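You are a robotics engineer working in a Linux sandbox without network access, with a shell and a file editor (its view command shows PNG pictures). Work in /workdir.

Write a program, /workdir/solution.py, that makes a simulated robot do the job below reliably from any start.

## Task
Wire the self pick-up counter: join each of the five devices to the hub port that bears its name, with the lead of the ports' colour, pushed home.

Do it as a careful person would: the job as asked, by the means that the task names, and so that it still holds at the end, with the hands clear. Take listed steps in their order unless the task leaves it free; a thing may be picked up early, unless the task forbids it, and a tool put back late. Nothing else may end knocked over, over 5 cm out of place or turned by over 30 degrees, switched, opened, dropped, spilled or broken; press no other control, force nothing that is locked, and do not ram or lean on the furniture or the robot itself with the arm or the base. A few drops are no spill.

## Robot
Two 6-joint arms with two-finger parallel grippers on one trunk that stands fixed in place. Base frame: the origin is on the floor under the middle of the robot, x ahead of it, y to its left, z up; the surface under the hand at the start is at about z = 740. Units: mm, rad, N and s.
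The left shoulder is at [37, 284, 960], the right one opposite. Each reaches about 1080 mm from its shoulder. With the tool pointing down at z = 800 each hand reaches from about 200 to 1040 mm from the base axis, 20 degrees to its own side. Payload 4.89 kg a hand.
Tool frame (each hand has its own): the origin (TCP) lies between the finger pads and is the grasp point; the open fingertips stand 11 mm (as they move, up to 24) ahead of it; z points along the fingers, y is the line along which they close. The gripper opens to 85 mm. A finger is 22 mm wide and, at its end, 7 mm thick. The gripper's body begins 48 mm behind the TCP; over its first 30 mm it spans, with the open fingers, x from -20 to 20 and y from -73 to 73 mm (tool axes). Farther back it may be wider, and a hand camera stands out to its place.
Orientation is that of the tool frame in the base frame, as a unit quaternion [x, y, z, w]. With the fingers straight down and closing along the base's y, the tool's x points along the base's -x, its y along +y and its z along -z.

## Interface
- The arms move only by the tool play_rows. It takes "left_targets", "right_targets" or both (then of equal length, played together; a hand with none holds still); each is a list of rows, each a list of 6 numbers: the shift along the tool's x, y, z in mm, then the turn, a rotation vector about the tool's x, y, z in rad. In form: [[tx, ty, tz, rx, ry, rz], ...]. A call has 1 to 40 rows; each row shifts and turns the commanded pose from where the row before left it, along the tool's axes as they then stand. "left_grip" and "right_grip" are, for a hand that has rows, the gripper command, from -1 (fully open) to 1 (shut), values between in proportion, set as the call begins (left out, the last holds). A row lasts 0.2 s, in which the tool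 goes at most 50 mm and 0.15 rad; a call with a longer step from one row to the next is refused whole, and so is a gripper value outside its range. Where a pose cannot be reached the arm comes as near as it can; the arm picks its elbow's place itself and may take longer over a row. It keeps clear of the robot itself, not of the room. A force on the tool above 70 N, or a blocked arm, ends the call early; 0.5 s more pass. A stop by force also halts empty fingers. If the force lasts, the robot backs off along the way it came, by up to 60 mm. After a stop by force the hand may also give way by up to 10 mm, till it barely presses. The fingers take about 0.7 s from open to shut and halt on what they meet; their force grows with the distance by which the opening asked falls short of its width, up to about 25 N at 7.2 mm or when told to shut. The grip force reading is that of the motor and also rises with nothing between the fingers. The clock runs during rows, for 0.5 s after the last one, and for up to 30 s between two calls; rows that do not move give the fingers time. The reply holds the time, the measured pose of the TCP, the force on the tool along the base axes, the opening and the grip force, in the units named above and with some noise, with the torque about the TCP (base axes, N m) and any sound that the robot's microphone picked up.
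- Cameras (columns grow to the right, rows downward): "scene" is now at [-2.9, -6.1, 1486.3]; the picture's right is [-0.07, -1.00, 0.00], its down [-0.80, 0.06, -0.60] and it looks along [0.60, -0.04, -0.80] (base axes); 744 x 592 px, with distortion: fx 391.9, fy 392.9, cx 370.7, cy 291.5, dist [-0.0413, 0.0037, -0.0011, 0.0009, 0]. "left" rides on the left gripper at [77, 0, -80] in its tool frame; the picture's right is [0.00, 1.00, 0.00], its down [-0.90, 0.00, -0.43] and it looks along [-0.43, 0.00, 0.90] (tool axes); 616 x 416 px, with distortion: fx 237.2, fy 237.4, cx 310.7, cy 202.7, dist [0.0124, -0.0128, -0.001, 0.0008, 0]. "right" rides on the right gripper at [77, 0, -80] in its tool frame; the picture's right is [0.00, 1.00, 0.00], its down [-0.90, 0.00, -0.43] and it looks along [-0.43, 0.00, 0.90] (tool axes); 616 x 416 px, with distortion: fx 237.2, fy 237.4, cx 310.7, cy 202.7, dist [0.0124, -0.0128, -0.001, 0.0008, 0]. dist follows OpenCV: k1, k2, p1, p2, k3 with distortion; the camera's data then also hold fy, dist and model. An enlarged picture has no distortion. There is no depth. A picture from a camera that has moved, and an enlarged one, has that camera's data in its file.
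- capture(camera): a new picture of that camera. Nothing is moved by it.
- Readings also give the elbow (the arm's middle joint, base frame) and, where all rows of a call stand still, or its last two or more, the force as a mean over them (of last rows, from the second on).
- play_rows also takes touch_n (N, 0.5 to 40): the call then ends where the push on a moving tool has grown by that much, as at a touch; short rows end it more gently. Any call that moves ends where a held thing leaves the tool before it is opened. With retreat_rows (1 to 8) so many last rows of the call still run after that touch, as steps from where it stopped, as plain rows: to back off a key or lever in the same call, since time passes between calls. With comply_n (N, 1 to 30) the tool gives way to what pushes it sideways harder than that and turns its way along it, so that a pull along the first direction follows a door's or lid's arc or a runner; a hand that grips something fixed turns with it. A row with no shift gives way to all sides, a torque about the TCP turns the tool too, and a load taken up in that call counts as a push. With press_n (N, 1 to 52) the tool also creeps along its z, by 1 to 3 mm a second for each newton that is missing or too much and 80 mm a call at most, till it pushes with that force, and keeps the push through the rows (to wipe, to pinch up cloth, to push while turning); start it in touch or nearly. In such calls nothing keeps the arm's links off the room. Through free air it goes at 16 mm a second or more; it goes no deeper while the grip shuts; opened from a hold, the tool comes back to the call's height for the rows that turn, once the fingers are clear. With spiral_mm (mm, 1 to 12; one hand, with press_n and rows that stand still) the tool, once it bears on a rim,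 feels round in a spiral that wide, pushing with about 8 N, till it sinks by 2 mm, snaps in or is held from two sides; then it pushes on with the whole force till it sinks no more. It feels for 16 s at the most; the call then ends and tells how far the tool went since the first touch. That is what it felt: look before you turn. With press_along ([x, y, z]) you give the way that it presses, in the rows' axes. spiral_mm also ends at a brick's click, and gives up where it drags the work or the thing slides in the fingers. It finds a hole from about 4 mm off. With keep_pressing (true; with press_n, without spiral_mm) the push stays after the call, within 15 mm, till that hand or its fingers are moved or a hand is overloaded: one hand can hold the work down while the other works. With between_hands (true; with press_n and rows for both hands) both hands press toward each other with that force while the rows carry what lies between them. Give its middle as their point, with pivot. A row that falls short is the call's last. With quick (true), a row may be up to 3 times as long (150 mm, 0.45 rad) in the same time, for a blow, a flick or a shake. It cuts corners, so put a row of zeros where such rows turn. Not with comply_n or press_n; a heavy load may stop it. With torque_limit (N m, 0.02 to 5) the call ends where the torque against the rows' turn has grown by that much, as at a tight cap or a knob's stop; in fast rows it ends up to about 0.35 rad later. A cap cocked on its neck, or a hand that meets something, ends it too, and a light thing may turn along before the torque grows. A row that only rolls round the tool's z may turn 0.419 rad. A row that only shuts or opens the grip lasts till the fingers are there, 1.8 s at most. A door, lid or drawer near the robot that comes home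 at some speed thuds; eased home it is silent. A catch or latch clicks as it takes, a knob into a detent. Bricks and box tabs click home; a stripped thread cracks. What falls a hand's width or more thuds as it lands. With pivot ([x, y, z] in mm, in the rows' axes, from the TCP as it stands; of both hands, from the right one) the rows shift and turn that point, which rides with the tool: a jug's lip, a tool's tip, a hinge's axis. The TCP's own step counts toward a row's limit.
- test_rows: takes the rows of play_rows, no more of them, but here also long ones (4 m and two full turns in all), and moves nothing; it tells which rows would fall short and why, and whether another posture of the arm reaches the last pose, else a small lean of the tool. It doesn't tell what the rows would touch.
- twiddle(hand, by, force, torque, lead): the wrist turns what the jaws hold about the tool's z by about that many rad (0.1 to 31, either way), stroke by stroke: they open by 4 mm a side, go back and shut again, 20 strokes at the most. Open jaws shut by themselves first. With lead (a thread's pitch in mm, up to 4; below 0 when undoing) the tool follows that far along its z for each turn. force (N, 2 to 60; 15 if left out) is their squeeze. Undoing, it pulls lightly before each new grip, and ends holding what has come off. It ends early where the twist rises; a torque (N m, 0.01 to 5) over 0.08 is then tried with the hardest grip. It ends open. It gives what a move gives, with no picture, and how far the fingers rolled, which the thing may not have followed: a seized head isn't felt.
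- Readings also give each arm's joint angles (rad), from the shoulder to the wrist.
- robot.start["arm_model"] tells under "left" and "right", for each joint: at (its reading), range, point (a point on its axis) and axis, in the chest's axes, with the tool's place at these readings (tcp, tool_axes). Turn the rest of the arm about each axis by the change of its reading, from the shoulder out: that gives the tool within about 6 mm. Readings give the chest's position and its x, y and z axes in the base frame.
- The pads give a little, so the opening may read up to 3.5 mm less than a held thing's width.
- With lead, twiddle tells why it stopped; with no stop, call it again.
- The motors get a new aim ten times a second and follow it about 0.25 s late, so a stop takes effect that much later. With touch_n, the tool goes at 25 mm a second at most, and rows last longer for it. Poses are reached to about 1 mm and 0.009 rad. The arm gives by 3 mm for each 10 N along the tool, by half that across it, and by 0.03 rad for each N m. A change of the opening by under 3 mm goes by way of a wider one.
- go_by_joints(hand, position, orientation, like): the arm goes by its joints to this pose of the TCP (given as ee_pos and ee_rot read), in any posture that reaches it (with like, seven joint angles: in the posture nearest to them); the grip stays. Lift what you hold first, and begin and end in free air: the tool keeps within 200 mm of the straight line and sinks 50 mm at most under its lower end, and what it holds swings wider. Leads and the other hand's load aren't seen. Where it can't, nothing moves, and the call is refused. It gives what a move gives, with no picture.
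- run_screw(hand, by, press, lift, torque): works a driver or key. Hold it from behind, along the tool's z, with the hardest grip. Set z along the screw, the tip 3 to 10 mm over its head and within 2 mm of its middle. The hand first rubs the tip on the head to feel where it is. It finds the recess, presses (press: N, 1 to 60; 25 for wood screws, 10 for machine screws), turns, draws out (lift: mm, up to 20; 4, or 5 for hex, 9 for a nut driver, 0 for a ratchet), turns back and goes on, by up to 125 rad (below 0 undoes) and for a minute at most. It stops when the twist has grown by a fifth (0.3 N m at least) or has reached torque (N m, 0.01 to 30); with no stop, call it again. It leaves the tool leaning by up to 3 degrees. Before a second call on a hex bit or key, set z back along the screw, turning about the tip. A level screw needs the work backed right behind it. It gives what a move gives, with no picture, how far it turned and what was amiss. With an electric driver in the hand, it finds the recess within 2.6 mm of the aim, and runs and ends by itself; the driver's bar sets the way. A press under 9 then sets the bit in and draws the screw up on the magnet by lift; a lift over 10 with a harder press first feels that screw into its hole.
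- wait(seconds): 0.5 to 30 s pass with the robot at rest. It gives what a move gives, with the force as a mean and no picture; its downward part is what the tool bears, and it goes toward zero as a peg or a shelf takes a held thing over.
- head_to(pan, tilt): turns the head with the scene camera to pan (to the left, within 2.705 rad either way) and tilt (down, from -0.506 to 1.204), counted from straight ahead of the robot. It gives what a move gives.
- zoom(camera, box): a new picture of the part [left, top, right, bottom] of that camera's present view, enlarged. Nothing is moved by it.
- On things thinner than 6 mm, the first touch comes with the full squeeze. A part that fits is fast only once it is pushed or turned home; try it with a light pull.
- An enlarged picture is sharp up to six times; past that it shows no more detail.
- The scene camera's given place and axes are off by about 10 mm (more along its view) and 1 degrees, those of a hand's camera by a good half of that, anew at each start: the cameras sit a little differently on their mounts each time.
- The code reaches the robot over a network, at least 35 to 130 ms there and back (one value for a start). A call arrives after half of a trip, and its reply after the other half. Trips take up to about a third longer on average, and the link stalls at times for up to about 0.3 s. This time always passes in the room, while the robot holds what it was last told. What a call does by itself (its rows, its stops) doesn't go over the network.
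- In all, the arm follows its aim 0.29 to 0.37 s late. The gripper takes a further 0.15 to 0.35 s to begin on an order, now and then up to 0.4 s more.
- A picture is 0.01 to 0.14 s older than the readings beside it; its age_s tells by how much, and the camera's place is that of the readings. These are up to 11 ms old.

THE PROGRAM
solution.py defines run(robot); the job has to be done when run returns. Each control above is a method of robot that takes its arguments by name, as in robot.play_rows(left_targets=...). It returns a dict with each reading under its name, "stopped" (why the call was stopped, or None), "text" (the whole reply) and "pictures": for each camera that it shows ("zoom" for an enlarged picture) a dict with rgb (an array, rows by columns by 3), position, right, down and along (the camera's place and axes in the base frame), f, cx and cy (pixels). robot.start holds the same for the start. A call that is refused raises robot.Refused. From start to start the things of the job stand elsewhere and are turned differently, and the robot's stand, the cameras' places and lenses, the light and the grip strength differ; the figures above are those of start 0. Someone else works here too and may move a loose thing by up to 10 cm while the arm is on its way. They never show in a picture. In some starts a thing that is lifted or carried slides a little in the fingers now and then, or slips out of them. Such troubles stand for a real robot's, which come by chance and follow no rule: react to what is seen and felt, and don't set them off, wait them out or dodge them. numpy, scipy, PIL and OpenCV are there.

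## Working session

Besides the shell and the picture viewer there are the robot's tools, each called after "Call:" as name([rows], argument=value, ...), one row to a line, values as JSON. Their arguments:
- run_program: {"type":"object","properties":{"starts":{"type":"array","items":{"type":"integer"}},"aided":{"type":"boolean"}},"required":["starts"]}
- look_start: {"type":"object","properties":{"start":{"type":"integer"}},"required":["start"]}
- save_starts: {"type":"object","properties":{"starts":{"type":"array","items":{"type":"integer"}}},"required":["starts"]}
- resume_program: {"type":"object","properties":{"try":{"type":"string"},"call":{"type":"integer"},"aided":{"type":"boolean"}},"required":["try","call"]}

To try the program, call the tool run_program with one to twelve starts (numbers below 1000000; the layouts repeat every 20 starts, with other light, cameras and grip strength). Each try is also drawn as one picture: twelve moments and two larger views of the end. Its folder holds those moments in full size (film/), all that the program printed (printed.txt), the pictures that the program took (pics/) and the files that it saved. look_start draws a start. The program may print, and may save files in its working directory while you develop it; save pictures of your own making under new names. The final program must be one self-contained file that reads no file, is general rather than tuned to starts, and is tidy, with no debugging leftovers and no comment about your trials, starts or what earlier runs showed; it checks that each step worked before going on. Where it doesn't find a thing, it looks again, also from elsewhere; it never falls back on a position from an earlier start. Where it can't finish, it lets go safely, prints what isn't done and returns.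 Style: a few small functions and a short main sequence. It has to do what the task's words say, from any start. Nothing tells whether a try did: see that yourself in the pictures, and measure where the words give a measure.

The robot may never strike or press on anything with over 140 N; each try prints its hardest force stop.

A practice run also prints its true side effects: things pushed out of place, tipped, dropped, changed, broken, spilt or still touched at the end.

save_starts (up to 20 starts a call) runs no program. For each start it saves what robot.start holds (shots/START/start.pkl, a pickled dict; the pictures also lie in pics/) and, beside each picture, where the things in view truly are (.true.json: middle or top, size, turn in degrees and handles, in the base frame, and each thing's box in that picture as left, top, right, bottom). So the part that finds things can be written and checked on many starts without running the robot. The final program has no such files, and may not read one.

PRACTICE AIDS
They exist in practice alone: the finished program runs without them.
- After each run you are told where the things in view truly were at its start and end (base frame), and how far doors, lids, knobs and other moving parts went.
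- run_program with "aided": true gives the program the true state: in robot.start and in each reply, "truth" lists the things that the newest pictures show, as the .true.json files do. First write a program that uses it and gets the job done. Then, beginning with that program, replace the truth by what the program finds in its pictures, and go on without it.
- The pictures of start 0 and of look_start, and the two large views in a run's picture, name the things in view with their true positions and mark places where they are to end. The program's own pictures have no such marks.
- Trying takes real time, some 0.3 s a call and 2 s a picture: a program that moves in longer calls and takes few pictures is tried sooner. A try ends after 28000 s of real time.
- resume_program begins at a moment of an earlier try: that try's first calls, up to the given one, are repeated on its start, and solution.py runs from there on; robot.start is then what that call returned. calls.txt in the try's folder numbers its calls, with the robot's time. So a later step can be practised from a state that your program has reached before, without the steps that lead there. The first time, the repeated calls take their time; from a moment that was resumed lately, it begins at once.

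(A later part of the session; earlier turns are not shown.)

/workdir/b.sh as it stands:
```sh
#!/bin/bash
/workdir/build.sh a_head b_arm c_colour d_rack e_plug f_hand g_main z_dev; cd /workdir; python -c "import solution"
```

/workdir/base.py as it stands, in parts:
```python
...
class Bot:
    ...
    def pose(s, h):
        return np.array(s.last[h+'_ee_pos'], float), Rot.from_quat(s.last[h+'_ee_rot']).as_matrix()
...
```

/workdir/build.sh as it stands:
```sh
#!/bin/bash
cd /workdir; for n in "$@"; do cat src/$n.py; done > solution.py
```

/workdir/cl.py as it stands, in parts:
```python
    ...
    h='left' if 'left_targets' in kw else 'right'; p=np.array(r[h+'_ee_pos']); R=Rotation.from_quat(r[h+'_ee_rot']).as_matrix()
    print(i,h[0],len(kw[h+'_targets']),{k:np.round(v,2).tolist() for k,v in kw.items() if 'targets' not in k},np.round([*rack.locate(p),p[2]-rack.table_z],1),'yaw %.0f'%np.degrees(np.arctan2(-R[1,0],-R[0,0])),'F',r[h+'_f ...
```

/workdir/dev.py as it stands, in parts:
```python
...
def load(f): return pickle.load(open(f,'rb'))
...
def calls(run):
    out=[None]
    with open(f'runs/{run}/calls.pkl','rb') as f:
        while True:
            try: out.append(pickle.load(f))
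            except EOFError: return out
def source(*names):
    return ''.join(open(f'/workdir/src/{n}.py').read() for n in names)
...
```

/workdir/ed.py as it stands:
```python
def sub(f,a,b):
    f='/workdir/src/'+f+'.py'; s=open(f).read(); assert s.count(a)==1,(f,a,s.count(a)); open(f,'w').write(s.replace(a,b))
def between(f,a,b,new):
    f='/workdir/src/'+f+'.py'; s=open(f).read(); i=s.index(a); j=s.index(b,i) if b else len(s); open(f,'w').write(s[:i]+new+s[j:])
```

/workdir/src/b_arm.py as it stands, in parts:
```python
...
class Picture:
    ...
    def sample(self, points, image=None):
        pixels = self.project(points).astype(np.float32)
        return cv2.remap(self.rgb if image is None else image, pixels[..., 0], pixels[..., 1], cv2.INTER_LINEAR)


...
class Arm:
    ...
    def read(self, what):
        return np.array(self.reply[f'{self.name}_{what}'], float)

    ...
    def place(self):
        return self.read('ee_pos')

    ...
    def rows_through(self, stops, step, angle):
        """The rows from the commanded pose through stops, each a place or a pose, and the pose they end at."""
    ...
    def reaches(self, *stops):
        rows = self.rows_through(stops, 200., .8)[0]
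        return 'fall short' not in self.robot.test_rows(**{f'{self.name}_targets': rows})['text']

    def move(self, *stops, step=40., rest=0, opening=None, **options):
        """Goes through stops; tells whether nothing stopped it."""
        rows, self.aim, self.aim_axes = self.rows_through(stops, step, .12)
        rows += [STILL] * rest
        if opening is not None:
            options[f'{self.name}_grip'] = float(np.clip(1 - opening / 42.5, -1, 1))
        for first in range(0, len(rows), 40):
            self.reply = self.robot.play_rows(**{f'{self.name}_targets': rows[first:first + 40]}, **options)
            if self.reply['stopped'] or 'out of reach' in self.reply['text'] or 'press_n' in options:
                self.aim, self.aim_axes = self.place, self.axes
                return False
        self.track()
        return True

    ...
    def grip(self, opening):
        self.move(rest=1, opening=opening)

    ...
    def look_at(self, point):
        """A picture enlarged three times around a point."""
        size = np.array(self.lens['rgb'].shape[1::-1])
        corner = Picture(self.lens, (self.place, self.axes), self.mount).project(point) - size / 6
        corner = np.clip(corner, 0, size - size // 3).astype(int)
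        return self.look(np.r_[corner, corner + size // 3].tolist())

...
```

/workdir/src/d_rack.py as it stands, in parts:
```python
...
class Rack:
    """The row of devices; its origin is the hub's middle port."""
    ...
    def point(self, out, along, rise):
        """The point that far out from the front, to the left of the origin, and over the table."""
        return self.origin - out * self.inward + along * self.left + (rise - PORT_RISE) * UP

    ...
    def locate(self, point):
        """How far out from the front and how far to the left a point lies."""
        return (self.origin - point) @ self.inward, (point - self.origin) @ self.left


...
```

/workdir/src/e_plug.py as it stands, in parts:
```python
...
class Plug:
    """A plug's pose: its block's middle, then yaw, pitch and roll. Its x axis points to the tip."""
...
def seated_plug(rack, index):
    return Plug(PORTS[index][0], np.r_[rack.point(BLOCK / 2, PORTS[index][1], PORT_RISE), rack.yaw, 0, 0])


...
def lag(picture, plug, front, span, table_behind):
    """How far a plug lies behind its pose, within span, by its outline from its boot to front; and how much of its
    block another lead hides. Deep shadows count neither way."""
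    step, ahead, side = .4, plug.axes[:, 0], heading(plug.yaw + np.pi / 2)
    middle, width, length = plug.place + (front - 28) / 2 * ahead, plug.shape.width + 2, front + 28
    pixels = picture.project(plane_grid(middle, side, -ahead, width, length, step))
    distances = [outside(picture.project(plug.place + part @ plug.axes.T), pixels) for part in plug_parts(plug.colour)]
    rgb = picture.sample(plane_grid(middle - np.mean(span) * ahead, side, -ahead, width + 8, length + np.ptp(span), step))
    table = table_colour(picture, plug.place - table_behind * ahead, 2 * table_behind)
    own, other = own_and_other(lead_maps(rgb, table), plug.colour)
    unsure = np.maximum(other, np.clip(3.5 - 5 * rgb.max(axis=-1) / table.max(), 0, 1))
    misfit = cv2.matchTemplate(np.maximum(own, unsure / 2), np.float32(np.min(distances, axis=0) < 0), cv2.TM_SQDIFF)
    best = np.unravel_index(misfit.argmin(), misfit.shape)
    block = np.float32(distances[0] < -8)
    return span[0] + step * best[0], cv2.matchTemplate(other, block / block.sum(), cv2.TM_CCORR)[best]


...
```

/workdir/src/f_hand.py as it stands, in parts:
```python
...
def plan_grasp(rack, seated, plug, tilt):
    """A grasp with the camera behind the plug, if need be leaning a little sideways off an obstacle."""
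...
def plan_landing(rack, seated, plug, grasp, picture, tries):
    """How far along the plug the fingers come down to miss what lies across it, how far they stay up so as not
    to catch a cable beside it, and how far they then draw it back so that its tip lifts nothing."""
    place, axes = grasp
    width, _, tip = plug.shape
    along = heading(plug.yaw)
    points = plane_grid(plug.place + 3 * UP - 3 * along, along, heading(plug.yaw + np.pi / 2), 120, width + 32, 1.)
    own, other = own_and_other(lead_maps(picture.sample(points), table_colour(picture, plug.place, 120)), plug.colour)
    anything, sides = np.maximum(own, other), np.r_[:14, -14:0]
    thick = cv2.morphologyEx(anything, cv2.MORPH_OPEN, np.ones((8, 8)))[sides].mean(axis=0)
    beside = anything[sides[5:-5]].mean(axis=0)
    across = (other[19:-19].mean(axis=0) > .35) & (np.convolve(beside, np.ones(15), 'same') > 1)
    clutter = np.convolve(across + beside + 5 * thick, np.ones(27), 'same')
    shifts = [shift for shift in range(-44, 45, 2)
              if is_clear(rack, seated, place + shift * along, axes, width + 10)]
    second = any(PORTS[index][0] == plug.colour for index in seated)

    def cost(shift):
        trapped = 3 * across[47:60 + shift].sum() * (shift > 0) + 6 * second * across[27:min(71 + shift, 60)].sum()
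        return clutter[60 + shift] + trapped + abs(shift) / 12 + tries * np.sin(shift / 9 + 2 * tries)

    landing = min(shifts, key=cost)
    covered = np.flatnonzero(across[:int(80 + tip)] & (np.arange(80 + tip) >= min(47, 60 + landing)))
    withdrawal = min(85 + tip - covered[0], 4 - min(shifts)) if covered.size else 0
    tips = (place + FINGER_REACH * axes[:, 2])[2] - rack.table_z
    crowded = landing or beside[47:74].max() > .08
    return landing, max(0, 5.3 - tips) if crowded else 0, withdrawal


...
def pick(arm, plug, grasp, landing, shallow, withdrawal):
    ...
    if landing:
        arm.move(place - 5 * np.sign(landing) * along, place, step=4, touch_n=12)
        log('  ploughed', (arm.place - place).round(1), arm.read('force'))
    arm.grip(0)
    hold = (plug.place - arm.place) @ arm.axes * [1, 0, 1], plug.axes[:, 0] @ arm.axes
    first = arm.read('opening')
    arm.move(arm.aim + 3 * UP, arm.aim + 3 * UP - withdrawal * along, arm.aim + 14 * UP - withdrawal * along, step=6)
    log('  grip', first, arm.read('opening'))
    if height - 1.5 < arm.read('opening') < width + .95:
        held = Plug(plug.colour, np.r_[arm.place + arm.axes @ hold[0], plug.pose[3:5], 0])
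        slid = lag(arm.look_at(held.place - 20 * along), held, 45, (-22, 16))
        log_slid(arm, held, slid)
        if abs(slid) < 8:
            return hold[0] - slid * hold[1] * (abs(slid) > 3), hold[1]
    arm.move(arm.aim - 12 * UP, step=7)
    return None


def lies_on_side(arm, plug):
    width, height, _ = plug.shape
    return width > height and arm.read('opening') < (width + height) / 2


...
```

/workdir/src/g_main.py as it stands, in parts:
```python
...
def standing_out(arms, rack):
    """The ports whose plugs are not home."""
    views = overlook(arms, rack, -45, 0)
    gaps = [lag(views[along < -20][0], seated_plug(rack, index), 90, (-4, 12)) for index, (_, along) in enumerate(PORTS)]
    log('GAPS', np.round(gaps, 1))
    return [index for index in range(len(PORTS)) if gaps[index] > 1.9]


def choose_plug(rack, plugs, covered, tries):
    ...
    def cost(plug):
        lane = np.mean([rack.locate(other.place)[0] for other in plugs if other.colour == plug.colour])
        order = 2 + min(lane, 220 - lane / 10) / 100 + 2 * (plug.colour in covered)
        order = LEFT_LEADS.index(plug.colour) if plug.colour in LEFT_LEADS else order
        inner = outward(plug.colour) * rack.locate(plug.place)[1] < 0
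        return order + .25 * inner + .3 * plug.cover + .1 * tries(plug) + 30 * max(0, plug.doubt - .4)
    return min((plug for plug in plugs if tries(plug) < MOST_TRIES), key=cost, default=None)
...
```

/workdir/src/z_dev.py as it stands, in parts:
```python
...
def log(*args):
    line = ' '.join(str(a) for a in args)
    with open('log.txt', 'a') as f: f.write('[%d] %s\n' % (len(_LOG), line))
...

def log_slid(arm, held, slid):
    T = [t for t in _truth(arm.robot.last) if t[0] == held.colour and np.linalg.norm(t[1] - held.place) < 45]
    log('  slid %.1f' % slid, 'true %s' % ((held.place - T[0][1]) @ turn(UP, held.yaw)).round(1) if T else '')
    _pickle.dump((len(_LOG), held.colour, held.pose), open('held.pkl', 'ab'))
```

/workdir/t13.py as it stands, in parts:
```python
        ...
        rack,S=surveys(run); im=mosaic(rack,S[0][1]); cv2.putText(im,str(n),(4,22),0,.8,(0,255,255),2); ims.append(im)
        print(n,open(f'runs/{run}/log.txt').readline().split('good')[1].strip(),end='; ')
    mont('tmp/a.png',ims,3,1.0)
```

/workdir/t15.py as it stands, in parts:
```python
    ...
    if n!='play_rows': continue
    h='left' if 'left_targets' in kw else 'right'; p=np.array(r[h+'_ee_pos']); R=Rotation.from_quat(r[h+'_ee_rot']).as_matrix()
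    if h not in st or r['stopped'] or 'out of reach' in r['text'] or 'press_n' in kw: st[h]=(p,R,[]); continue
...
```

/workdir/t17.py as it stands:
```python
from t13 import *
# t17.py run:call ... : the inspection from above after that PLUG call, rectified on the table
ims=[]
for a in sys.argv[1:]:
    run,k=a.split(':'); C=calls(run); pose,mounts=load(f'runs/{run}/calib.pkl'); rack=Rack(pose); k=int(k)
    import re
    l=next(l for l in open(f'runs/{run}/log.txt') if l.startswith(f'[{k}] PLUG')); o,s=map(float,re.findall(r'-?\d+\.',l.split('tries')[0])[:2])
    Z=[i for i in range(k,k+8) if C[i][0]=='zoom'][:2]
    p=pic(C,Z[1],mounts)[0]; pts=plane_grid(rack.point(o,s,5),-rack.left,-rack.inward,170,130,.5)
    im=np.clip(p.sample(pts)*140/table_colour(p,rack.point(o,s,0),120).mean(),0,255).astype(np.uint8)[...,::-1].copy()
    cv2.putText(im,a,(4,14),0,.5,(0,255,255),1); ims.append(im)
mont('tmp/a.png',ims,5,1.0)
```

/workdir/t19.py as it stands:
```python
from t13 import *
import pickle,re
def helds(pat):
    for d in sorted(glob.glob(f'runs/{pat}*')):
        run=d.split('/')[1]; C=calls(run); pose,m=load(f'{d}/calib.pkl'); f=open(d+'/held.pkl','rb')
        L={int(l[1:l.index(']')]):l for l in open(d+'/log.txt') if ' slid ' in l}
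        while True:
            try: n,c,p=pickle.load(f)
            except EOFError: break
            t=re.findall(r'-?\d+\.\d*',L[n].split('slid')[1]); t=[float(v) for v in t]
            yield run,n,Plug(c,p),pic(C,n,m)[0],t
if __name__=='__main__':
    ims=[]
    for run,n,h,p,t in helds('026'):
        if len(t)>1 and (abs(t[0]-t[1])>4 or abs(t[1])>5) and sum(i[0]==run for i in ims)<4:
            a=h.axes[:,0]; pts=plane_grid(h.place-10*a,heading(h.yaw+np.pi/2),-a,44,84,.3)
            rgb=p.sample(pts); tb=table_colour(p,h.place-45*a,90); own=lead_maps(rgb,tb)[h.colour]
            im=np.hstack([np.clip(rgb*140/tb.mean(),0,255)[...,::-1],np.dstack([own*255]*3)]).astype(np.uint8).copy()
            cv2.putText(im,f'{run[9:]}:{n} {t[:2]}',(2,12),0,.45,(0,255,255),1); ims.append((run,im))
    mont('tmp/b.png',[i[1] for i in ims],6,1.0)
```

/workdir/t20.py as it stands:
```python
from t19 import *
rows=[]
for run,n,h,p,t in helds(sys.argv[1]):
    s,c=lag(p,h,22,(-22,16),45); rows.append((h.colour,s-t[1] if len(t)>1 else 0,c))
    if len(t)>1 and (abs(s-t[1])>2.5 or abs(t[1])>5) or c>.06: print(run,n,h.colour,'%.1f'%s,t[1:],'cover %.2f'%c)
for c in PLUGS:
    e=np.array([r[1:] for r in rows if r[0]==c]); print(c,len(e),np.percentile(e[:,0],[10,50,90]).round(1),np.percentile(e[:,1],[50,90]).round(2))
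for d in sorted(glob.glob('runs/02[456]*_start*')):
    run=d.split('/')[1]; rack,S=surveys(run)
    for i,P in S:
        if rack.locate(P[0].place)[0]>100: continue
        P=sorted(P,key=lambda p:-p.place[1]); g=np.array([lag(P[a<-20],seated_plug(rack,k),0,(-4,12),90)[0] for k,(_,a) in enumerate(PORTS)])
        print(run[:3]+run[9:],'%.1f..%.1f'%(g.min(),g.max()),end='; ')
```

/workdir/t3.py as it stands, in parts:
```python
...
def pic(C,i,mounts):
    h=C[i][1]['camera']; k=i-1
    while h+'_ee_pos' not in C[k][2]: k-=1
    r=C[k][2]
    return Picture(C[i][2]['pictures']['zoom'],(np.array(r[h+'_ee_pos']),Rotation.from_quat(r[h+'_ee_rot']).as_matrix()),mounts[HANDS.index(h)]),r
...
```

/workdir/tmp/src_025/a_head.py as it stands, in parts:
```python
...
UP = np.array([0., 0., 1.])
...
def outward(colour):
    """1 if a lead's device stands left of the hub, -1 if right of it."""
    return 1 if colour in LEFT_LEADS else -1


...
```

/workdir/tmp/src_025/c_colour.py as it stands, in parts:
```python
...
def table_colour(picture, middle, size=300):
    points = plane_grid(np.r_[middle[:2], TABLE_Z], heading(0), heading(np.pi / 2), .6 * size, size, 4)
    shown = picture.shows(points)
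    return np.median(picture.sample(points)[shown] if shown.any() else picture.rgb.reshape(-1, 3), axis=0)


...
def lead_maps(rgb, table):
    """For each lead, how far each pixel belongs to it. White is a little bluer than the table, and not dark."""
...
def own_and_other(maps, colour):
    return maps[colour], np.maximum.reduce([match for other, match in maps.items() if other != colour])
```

```bash
cd /workdir && python - <<'E'
from ed import *
sub('e_plug',"np.float32(distances[0] < -8)","np.float32(distances[0] < distances[0].min() / 3)")
between('f_hand',"    own, other = own_and_other(lead_maps(picture.sample(points), table_colour(picture, plug.place, 120))","    shifts = [",'''    maps = lead_maps(picture.sample(points), table_colour(picture, plug.place, 120))
    anything, sides = np.max(list(maps.values()), axis=0), np.r_[:14, -14:0]
    thick = cv2.morphologyEx(anything, cv2.MORPH_OPEN, np.ones((8, 8)))[sides].mean(axis=0)
    beside = anything[sides[5:-5]].mean(axis=0)
    across = np.any([(match[19:-19].mean(axis=0) > .35) & (np.convolve(match[sides[5:-5]].mean(axis=0), np.ones(15), 'same') > 1)
                     for colour, match in maps.items() if colour != plug.colour], axis=0)
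    across[:49] &= maps[plug.colour][14:-14, :49].sum(axis=0) < 2.5
    clutter = np.convolve(across + beside + 5 * thick, np.ones(27), 'same')
''')
between('f_hand',"    if height - 1.5 < arm.read('opening') < width + .95:","    arm.move(arm.aim - 12 * UP",'''    if height - 1.5 < arm.read('opening') < width + .95:
        if lies_on_side(arm, plug):
            return hold
        held = Plug(plug.colour, np.r_[arm.place + arm.axes @ hold[0], plug.pose[3:5], 0])
        slid, hidden = lag(arm.look_at(held.place - 20 * along), held, 22, (-22, 16), 45)
        log_slid(arm, held, slid, hidden)
        if abs(slid) < 8 and hidden < .2:
            return hold[0] - slid * hold[1] * (slid < -3), hold[1]
''')
sub('g_main',"seated_plug(rack, index), 90, (-4, 12)) for","seated_plug(rack, index), 0, (-4, 12), 90)[0] for")
sub('z_dev',"def log_slid(arm, held, slid):","def log_slid(arm, held, slid, hidden):")
sub('z_dev',"if T else '')\n    _pickle.dump((len","if T else '', 'HIDDEN %.2f' % hidden if hidden > .1 else '')\n    _pickle.dump((len")
sub('g_main',"""        inner = outward(plug.colour) * rack.locate(plug.place)[1] < 0
        return order + .25 * inner + .3 * plug.cover""","""        ahead = outward(plug.colour) * rack.locate(plug.place)[1]
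        return order + .25 * (ahead < 0) - .0006 * max(ahead, 0) + .3 * plug.cover""")
E
./b.sh
cat > t21.py <<'E'
# landings for the inspections of earlier tries: t21.py run ...
from t13 import *
import re
exec(source('f_hand'))
for pat in sys.argv[1:]:
  for d in sorted(glob.glob(f'runs/{pat}*')):
    run=d.split('/')[1]; C=calls(run); pose,mounts=load(f'{d}/calib.pkl'); rack=Rack(pose); L=open(d+'/log.txt').read().split('\n'); out=[]
    for j,l in enumerate(L):
        if 'SURVEY' in l: seated=set(eval(l[l.index('SURVEY')+7:l.index(' under')]))
        if 'PLUG' in l and 'tries' in l: k=int(l[1:l.index(']')]); c=l.split()[2]; tries=int(l.split('tries')[1].split()[0]); tilt=0.
        if '  fit [' in l: n=int(l[1:l.index(']')]); v=[float(x) for x in re.findall(r'-?\d+\.\d*',l.split('doubt')[0].split('fit')[1])]
        if '  down ' in l and k<330:
            plug=Plug(c,np.r_[rack.point(*v[:3]),np.radians(v[3:6])]); g=plan_grasp(rack,seated,plug,0.)
            if not g: continue
            a=plan_landing(rack,seated,plug,g,pic(C,n,mounts)[0],tries); w=l.split('down')[1].split(); old=(int(w[0]),int(w[2][1:]) if w[2][0]=='W' else 0)
            if abs(a[0]-old[0])>6 or abs(a[2]-old[1])>6: out.append(f'{k}{c[0]} {old[0]}W{old[1]}>{a[0]}W{a[2]:.0f}')
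    print(run,'; '.join(out))
E
python t21.py 023 024 025 026 022
```

```text
023_start1 53y -28W20>-28W0
023_start10 53y -4W20>-4W0
023_start11 53y -20W20>-20W9; 97r -44W0>26W0; 179p 0W0>16W0; 218p 0W0>16W0
023_start14 109r 6W17>16W0
023_start16 31y -18W20>-18W0; 98r 4W0>14W0; 144p -16W36>-16W0; 211g 0W0>-44W48
023_start18 53y -32W0>20W0; 116r 0W0>16W0
023_start2 
023_start9 243g 12W12>-34W48
024_start1 120r 8W0>32W0; 145r 4W0>14W0
024_start14 114r -44W0>40W0; 129r -44W0>34W0; 144r -44W0>16W0; 179r -26W17>-26W0; 198r -12W17>-12W0
024_start15 97r -6W13>-6W0
024_start17 
024_start18 53y -30W0>20W0; 91y -44W0>20W0; 173r -42W48>0W0; 217p -40W0>12W0
024_start19 31y 0W20>0W0; 53y -44W20>38W0; 68y 4W20>34W0; 133p -34W16>-34W0
024_start6 
024_start9 
025_start1 53y 4W0>42W0
025_start14 
025_start15 97r -14W17>-14W0
025_start18 53y -32W0>20W0; 103y -44W48>14W0; 142y -24W0>20W0; 161y -30W16>8W16; 215y 0W10>0W0; 306y 0W0>16W0
025_start6 
025_start9 
026_start18 103r -44W48>2W0; 151p -44W48>0W0
026_start23 55y -44W48>0W0; 71y -44W48>16W0; 91y -44W48>8W0; 131y -32W20>-32W0
026_start27 
026_start32 
026_start38 123r -44W48>6W0
026_start58 148p -26W17>-26W0
022_start0 53y -44W20>44W0; 72y 4W20>28W0
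022_start10 54y -4W20>-4W11
022_start12 96r -26W0>18W0
022_start13 53y -14W20>-24W0; 72y -30W19>-30W0; 118r -22W17>-22W0
022_start7 96r 0W0>8W0
022_start8 53y -16W20>-16W0; 81y -20W19>-20W8; 125r -14W17>-14W0; 181p -22W17>-22W0
```

```bash
cd /workdir && python t17.py 023_start16:211 023_start16:144 024_start18:173 026_start18:151 025_start1:53
```

```text
(no output)
```

View /workdir/tmp/a.png

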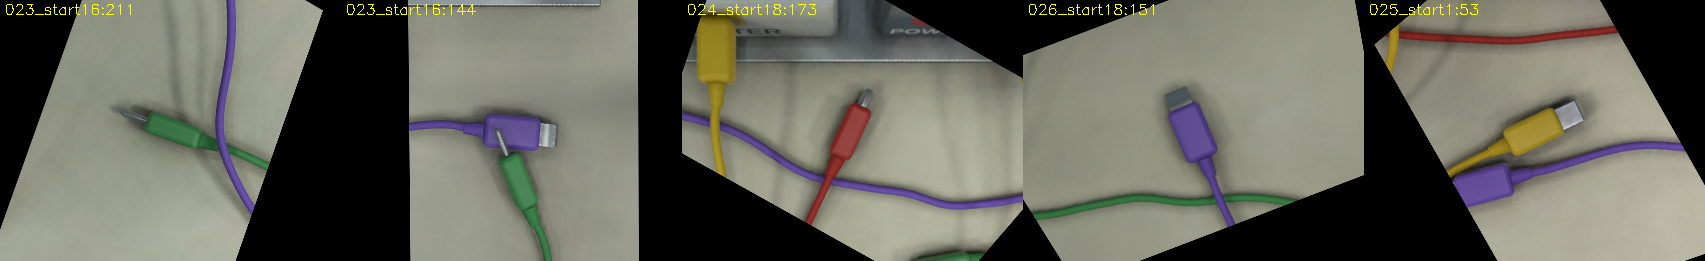

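Call:
run_program(starts=[18,38,58,32,52,23], aided=true)

```text
start 18: the program ran to its end; ended at 533 s after 271 calls; force stops 0; side effects: none; picture: runs/027_start18/film.png
truly, at the start (base frame, mm): red lead middle [608.0, 121.0, 743.0]; red plug middle [628.0, 370.0, 746.0], turned -6.0 degrees; red plug middle [592.0, -128.0, 746.0], turned 179.0 degrees; purple lead middle [608.0, 8.0, 742.0]; purple plug middle [642.0, 234.0, 745.0], turned -2.0 degrees; purple plug middle [548.0, -212.0, 745.0], turned 170.0 degrees; yellow lead middle [516.0, 148.0, 743.0]; yellow plug middle [515.0, 392.0, 746.0], turned 0.0 degrees; yellow plug middle [514.0, -95.0, 746.0], turned 180.0 degrees; green lead middle [503.0, -75.0, 742.0]; green plug middle [497.0, 190.0, 745.0], turned 1.0 degrees; green plug middle [507.0, -338.0, 745.0], turned -179.0 degrees; white lead middle [424.0, 81.0, 742.0]; white plug middle [417.0, 341.0, 745.0], turned 2.0 degrees; white plug middle [433.0, -179.0, 745.0], turned -178.0 degrees; battery middle [561.0, -417.0, 767.0], turned -90.0 degrees
truly, at the end (base frame, mm): red lead middle [539.0, 261.0, 755.0]; red plug middle [662.0, 365.0, 775.0], turned -90.0 degrees; red plug middle [662.0, 163.0, 775.0], turned -90.0 degrees; purple lead middle [543.0, -31.0, 758.0]; purple plug middle [661.0, 31.0, 776.0], turned -90.0 degrees; purple plug middle [661.0, -92.0, 775.0], turned -90.0 degrees; yellow lead middle [537.0, 187.0, 757.0]; yellow plug middle [663.0, 260.0, 775.0], turned -90.0 degrees; yellow plug middle [664.0, 119.0, 775.0], turned -90.0 degrees; green lead middle [538.0, -152.0, 754.0]; green plug middle [664.0, -13.0, 775.0], turned -90.0 degrees; green plug middle [664.0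, -266.0, 775.0], turned -90.0 degrees; white lead middle [539.0, -52.0, 755.0]; white plug middle [660.0, 75.0, 775.0], turned -90.0 degrees; white plug middle [660.0, -181.0, 775.0], turned -90.0 degrees; tag barrel middle [471.0, -573.0, 772.0], turned -90.0 degrees
All five leads are plugged in.

start 38: the program ran to its end; ended at 631 s after 329 calls; force stops 0; side effects: none; picture: runs/027_start38/film.png
truly, at the start (base frame, mm): red lead middle [608.0, 121.0, 743.0]; red plug middle [628.0, 370.0, 746.0], turned -6.0 degrees; red plug middle [592.0, -128.0, 746.0], turned 179.0 degrees; purple lead middle [608.0, 8.0, 742.0]; purple plug middle [642.0, 234.0, 745.0], turned -2.0 degrees; purple plug middle [548.0, -212.0, 745.0], turned 170.0 degrees; yellow lead middle [516.0, 148.0, 743.0]; yellow plug middle [515.0, 392.0, 746.0], turned 0.0 degrees; yellow plug middle [514.0, -95.0, 746.0], turned 180.0 degrees; green lead middle [503.0, -75.0, 742.0]; green plug middle [497.0, 190.0, 745.0], turned 1.0 degrees; green plug middle [507.0, -338.0, 745.0], turned -179.0 degrees; white lead middle [424.0, 81.0, 742.0]; white plug middle [417.0, 341.0, 745.0], turned 2.0 degrees; white plug middle [433.0, -179.0, 745.0], turned -178.0 degrees; battery middle [561.0, -417.0, 767.0], turned -90.0 degrees
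truly, at the end (base frame, mm): red lead middle [539.0, 265.0, 755.0]; red plug middle [662.0, 365.0, 775.0], turned -90.0 degrees; red plug middle [662.0, 163.0, 775.0], turned -90.0 degrees; purple lead middle [543.0, -30.0, 759.0]; purple plug middle [661.0, 31.0, 775.0], turned -90.0 degrees; purple plug middle [661.0, -92.0, 775.0], turned -90.0 degrees; yellow lead middle [537.0, 182.0, 756.0]; yellow plug middle [664.0, 260.0, 775.0], turned -90.0 degrees; yellow plug middle [664.0, 119.0, 775.0], turned -90.0 degrees; green lead middle [537.0, -142.0, 754.0]; green plug middle [664.0, -13.0, 775.0], turned -90.0 degrees; green plug middle [664.0, -266.0, 775.0], turned -90.0 degrees; white lead middle [539.0, -51.0, 756.0]; white plug middle [660.0, 75.0, 775.0], turned -90.0 degrees; white plug middle [660.0, -181.0, 775.0], turned -90.0 degrees; tag barrel middle [471.0, -573.0, 772.0], turned -90.0 degrees
All five leads are plugged in.

start 58: the program ran to its end; ended at 569 s after 292 calls; force stops 0; side effects: none; picture: runs/027_start58/film.png
truly, at the start (base frame, mm): red lead middle [608.0, 121.0, 743.0]; red plug middle [628.0, 370.0, 746.0], turned -6.0 degrees; red plug middle [592.0, -128.0, 746.0], turned 179.0 degrees; purple lead middle [608.0, 8.0, 742.0]; purple plug middle [642.0, 234.0, 745.0], turned -2.0 degrees; purple plug middle [548.0, -212.0, 745.0], turned 170.0 degrees; yellow lead middle [516.0, 148.0, 743.0]; yellow plug middle [515.0, 392.0, 746.0], turned 0.0 degrees; yellow plug middle [514.0, -95.0, 746.0], turned 180.0 degrees; green lead middle [503.0, -75.0, 742.0]; green plug middle [497.0, 190.0, 745.0], turned 1.0 degrees; green plug middle [507.0, -338.0, 745.0], turned -179.0 degrees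; white lead middle [424.0, 81.0, 742.0]; white plug middle [417.0, 341.0, 745.0], turned 2.0 degrees; white plug middle [433.0, -179.0, 745.0], turned -178.0 degrees; battery middle [561.0, -417.0, 767.0], turned -90.0 degrees
truly, at the end (base frame, mm): red lead middle [539.0, 264.0, 755.0]; red plug middle [662.0, 365.0, 775.0], turned -90.0 degrees; red plug middle [662.0, 163.0, 775.0], turned -90.0 degrees; purple lead middle [544.0, -51.0, 759.0]; purple plug middle [662.0, 31.0, 775.0], turned -90.0 degrees; purple plug middle [662.0, -92.0, 775.0], turned -90.0 degrees; yellow lead middle [537.0, 194.0, 756.0]; yellow plug middle [664.0, 260.0, 775.0], turned -90.0 degrees; yellow plug middle [663.0, 119.0, 775.0], turned -90.0 degrees; green lead middle [544.0, -111.0, 756.0]; green plug middle [664.0, -13.0, 775.0], turned -90.0 degrees; green plug middle [664.0, -266.0, 775.0], turned -90.0 degrees; white lead middle [539.0, -53.0, 754.0]; white plug middle [660.0, 75.0, 775.0], turned -90.0 degrees; white plug middle [660.0, -181.0, 774.0], turned -90.0 degrees; tag barrel middle [471.0, -573.0, 772.0], turned -90.0 degrees
All five leads are plugged in.

start 32: the program ran to its end; ended at 562 s after 293 calls; force stops 0; side effects: none; picture: runs/027_start32/film.png
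truly, at the start (base frame, mm): red lead middle [482.0, 113.0, 743.0]; red plug middle [473.0, 365.0, 746.0], turned 2.0 degrees; red plug middle [491.0, -138.0, 746.0], turned -178.0 degrees; purple lead middle [460.0, 43.0, 742.0]; purple plug middle [461.0, 274.0, 745.0], turned 0.0 degrees; purple plug middle [460.0, -189.0, 745.0], turned 180.0 degrees; yellow lead middle [414.0, 138.0, 743.0]; yellow plug middle [428.0, 381.0, 746.0], turned -3.0 degrees; yellow plug middle [399.0, -106.0, 746.0], turned 177.0 degrees; green lead middle [350.0, -3.0, 744.0]; green plug middle [368.0, 257.0, 746.0], turned -18.0 degrees; green plug middle [365.0, -262.0, 745.0], turned 179.0 degrees; white lead middle [343.0, 107.0, 744.0]; white plug middle [370.0, 365.0, 745.0], turned -2.0 degrees; white plug middle [357.0, -147.0, 747.0], turned -168.0 degrees; battery middle [461.0, -417.0, 767.0], turned -90.0 degrees
truly, at the end (base frame, mm): red lead middle [439.0, 272.0, 755.0]; red plug middle [562.0, 365.0, 775.0], turned -90.0 degrees; red plug middle [562.0, 163.0, 775.0], turned -90.0 degrees; purple lead middle [446.0, -44.0, 755.0]; purple plug middle [561.0, 31.0, 775.0], turned -90.0 degrees; purple plug middle [561.0, -92.0, 775.0], turned -90.0 degrees; yellow lead middle [437.0, 185.0, 756.0]; yellow plug middle [563.0, 260.0, 775.0], turned -90.0 degrees; yellow plug middle [563.0, 119.0, 775.0], turned -90.0 degrees; green lead middle [439.0, -123.0, 757.0]; green plug middle [564.0, -13.0, 775.0], turned -90.0 degrees; green plug middle [564.0, -266.0, 775.0], turned -90.0 degrees; white lead middle [441.0, -72.0, 756.0]; white plug middle [560.0, 75.0, 775.0], turned -90.0 degrees; white plug middle [560.0, -181.0, 775.0], turned -90.0 degrees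; battery middle [461.0, -573.0, 767.0], turned -90.0 degrees
All five leads are plugged in.

start 52: the program ran to its end; ended at 540 s after 273 calls; force stops 0; side effects: none; picture: runs/027_start52/film.png
truly, at the start (base frame, mm): red lead middle [482.0, 113.0, 743.0]; red plug middle [473.0, 365.0, 746.0], turned 2.0 degrees; red plug middle [491.0, -138.0, 746.0], turned -178.0 degrees; purple lead middle [460.0, 43.0, 742.0]; purple plug middle [461.0, 274.0, 745.0], turned 0.0 degrees; purple plug middle [460.0, -189.0, 745.0], turned 180.0 degrees; yellow lead middle [414.0, 138.0, 743.0]; yellow plug middle [428.0, 381.0, 746.0], turned -3.0 degrees; yellow plug middle [399.0, -106.0, 746.0], turned 177.0 degrees; green lead middle [350.0, -3.0, 744.0]; green plug middle [368.0, 257.0, 746.0], turned -18.0 degrees; green plug middle [365.0, -262.0, 745.0], turned 179.0 degrees; white lead middle [343.0, 107.0, 744.0]; white plug middle [370.0, 365.0, 745.0], turned -2.0 degrees; white plug middle [357.0, -147.0, 747.0], turned -168.0 degrees; battery middle [461.0, -417.0, 767.0], turned -90.0 degrees
truly, at the end (base frame, mm): red lead middle [439.0, 266.0, 754.0]; red plug middle [562.0, 365.0, 775.0], turned -90.0 degrees; red plug middle [562.0, 163.0, 775.0], turned -90.0 degrees; purple lead middle [445.0, -36.0, 756.0]; purple plug middle [561.0, 31.0, 775.0], turned -90.0 degrees; purple plug middle [561.0, -92.0, 775.0], turned -90.0 degrees; yellow lead middle [437.0, 194.0, 756.0]; yellow plug middle [564.0, 260.0, 775.0], turned -90.0 degrees; yellow plug middle [564.0, 119.0, 775.0], turned -90.0 degrees; green lead middle [438.0, -125.0, 758.0]; green plug middle [564.0, -13.0, 775.0], turned -90.0 degrees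; green plug middle [564.0, -266.0, 775.0], turned -90.0 degrees; white lead middle [441.0, -72.0, 757.0]; white plug middle [560.0, 75.0, 775.0], turned -90.0 degrees; white plug middle [560.0, -181.0, 776.0], turned -89.0 degrees; battery middle [461.0, -573.0, 767.0], turned -90.0 degrees
All five leads are plugged in.

start 23: the program ran to its end; ended at 608 s after 304 calls; force stops 0; side effects: none; picture: runs/027_start23/film.png
truly, at the start (base frame, mm): red lead middle [483.0, -106.0, 743.0]; red plug middle [488.0, 146.0, 746.0], turned -1.0 degrees; red plug middle [480.0, -358.0, 746.0], turned 179.0 degrees; purple lead middle [425.0, -163.0, 742.0]; purple plug middle [422.0, 68.0, 745.0], turned -1.0 degrees; purple plug middle [419.0, -393.0, 745.0], turned 179.0 degrees; yellow lead middle [394.0, -77.0, 743.0]; yellow plug middle [345.0, 161.0, 746.0], turned 11.0 degrees; yellow plug middle [437.0, -316.0, 747.0], turned -173.0 degrees; green lead middle [340.0, -212.0, 742.0]; green plug middle [328.0, 52.0, 745.0], turned 2.0 degrees; green plug middle [351.0, -475.0, 745.0], turned -178.0 degrees; white lead middle [290.0, -4.0, 742.0]; white plug middle [283.0, 256.0, 745.0], turned 2.0 degrees; white plug middle [299.0, -264.0, 745.0], turned -178.0 degrees; battery middle [411.0, -567.0, 767.0], turned -90.0 degrees
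truly, at the end (base frame, mm): red lead middle [388.0, 120.0, 754.0]; red plug middle [512.0, 215.0, 775.0], turned -90.0 degrees; red plug middle [512.0, 13.0, 775.0], turned -90.0 degrees; purple lead middle [393.0, -183.0, 755.0]; purple plug middle [512.0, -119.0, 775.0], turned -90.0 degrees; purple plug middle [512.0, -242.0, 775.0], turned -90.0 degrees; yellow lead middle [387.0, 30.0, 758.0]; yellow plug middle [513.0, 110.0, 775.0], turned -88.0 degrees; yellow plug middle [514.0, -31.0, 775.0], turned -90.0 degrees; green lead middle [386.0, -292.0, 756.0]; green plug middle [514.0, -163.0, 775.0], turned -90.0 degrees; green plug middle [514.0, -416.0, 775.0], turned -90.0 degrees; white lead middle [388.0, -207.0, 758.0]; white plug middle [510.0, -75.0, 775.0], turned -90.0 degrees; white plug middle [510.0, -331.0, 775.0], turned -90.0 degrees; battery middle [411.0, -619.0, 767.0], turned -90.0 degrees
All five leads are plugged in.
```

```bash
cd /workdir && cat > l.sh <<'E'
python lg.py "$@" | sed 's/ | err [^|]*//; s/ | fit [^|:]*|/ |/; s/ | ploughed [^|]*/ /; s/\(down [-0-9]* [0-9.]* \(W[0-9]* \)\?\)\[[^|]*/\1/; s/ true \[[^]]*\]//; s/good [0-9 ]*\[[^]]*\]//; s/ | SHORT n: row[^|]*short by/ SHORT/g' | cut -c1-220 | grep -v '^$' | paste -sd' ' | sed 's/== /\n/g; s/  */ /g'
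E
sh l.sh 027; python t20.py 027 | head -12; grep -h HIDDEN runs/027*/log.txt
```

```text
027_start18 [31]y [55]yP [79]r [103]rP [127]g [150]g [173]w [196]w [219]pP [244]p GAPS [-0.4 0. -0.4 -0.4 0. 0. -0.8 0. 0. -0.4] 
027_start23 [31]y [55]yP [77]rR [92]r [116]r [139]p [163]p [186]g [209] green [163. 3.] t0 ('right', 0.0, 6, '') | down -28 2.3 W48 | grip 0.2 0.2 [229]gP [253]w [277]w GAPS [-0.8 0. -0.8 -0.8 -1.2 0.4 -0.4 0. -0.4 -0.4] 
027_start32 [31]y [55]y [78]r [102]rP [126]p [150]p [173]g [196]gP [220]w [243] white [160. 8.] t0 ('left', 0.0, 4, '') | down -32 2.0 W46 | grip 2.5 2.5 [263] white [144. 3.] t1 ('left', 0.0, 4, '') | down 16 1.4 | grip 14.1 14.1 | slid -1.2 | push [-6.5 -1. -0.7] | spiral [2.6 0.1 -1.1] SNAP GAPS [-0.8 -0.4 -0.8 -0.8 -1.2 0.4 0. 0.4 0. 0.] 
027_start38 [31]y [55] yellow [160. 122.] t0 ('left', 0.0, 3, '') | down -28 3.1 [71] yellow [160. 122.] t1 ('left', 0.0, 3, '') | down -30 3.1 W20 | grip 7.4 7.4 [91]yP [115]r [139]rP [163]g [186] green [161. 2.] t0 ('left', 0.0, 6, '') | down -28 3.4 W48 | grip 0.1 0.1 [206]gP [230]w [253]w [276]pP [301]pP GAPS [0.4 0.4 -0.4 -0.4 -0.4 0.8 0.4 0.4 0. -0.4] 
027_start52 [31]y [55]y [78]r [102]rP [126]p [150]p [173]g [196]gP [220] white [229. -383.] t0 ('right', 0.0, 8, '') | down 0 0 | grip 14.1 14.1 | slid 2.0 | push [-5.8 -0.1 -1.3] | spiral [1.5 0.2 3.6] SNAP [245]wP GAPS [-0.4 0. -0.8 -0.4 -0.4 0.4 0. 0. 0. -0.4] 
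027_start58 [31]y [55] yellow [159. 122.] t0 ('left', 0.0, 3, '') | down -44 3.5 W20 | grip 7.0 7.0 [75]yP [99]r [123]rP [147]g [170]gP [194]w [217]w [240] purple [118. -129.] t0 ('right', 0.0, 7, '') | down 6 3.4 | grip 17.2 17.2 | slid -0.4 | push [0.5 0.2 -0.4] SNAP | seated 4 0.73 [265]p GAPS [-0.8 -0.8 -1.2 -1.2 -0.8 0.4 0.4 0. 0.4 0.]
027_start58 228 white 5.2 [-1.6, 0.2, -1.0] cover 0.00
red 12 [-0.9 -0.   0.5] [0. 0.]
yellow 12 [-0.1  0.7  1. ] [0. 0.]
white 12 [-0.2  1.   2. ] [0. 0.]
purple 12 [-0.8  0.2  1.3] [0. 0.]
green 12 [-0.8 -0.1  1.2] [0. 0.]
0241 -0.8..0.0; 02414 -0.8..1.2; 02415 -1.2..0.8; 02417 -0.8..0.4; 02418 -1.2..0.0; 02419 -0.8..1.2; 0246 -1.2..0.0; 0249 -0.8..0.0; 0251 -1.2..0.0; 02514 -1.2..0.0; 02515 -1.2..0.0; 02518 -4.0..2.4; 02518 -4.0..0.0; 0256 -0.8..1.2; 0259 -0.4..0.4; 02618 -4.0..0.0; 02623 -1.2..4.0; 02623 -1.2..0.8; 02627 -2.0..1.2; 02632 -4.0..3.2; 02632 -4.0..1.6; 02638 -0.8..0.0; 02658 -0.4..0.4; 
```

```bash
cd /workdir && python - <<'E'
from ed import *
sub('f_hand',"""    anything, sides = np.max(list""","""    maps['white'][16:-16, 76:int(80 + tip)] = 0  # the plug's own metal tip
    anything, sides = np.max(list""")
from t13 import *
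n=0
for d in sorted(glob.glob('runs/01[1-9]*_start*')+glob.glob('runs/02*_start*')):
    run=d.split('/')[1]
    try: C=calls(run); rack=Rack(load(d+'/calib.pkl')[0])
    except Exception: continue
    n+=1
    for i in range(2,len(C)):
        nm,kw,r=C[i]
        if nm=='play_rows' and 'left the tool' in (r['stopped'] or ''):
            h='left' if 'left_targets' in kw else 'right'; k=i-1
            while h+'_opening' not in C[k][2]: k-=1
            if C[k][2][h+'_opening']>9 and len(kw[h+'_targets'])>6 and 'touch_n' not in kw:
                p=np.array(r[h+'_ee_pos']); print(run,i,h,r['stopped'][:18],'of',len(kw[h+'_targets']),np.round(rack.locate(p)),round(p[2]-740))
print(n)
E
./b.sh
```

```text
011_start16 118 right stopped in row 7 ( of 22 [ 148. -194.] 92
017_start0 241 left stopped in row 9 ( of 19 [ 73. 125.] 137
020_start3 246 right stopped in row 7 ( of 18 [213.  68.] 97
020_start5 185 right stopped in row 9 ( of 28 [ 160. -361.] 114
023_start11 171 right stopped in row 8 ( of 39 [ 120. -395.] 105
023_start11 210 right stopped in row 9 ( of 14 [109. -55.] 113
025_start18 257 left stopped in row 14  of 14 [ 31. 140.] 145
74
```

```bash
cd /workdir && cat > src/x_fault.py <<'E'

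_deliver, _rng, _FAULTS = deliver, np.random.default_rng(), []
def deliver(arm, rack, plug, hold, index, stops):
    if len(_FAULTS) < 2 and _rng.random() < (.5 if index in (0, 1) else .2):
        rows = arm.rows_through(stops, 20, .12)[0]; k = int(_rng.integers(5, min(len(rows), 40)))
        arm.reply = arm.robot.play_rows(**{arm.name + '_targets': rows[:k]}); arm.aim, arm.aim_axes = arm.place, arm.axes
        arm.grip(30); _FAULTS.append(1)
        log('  FAULT', np.round(rack.locate(arm.place)), round(arm.place[2] - 740))
        return set()
    return _deliver(arm, rack, plug, hold, index, stops)
E
./build.sh a_head b_arm c_colour d_rack e_plug f_hand g_main z_dev x_fault; python -c "import solution"
```

```text
(no output)
```

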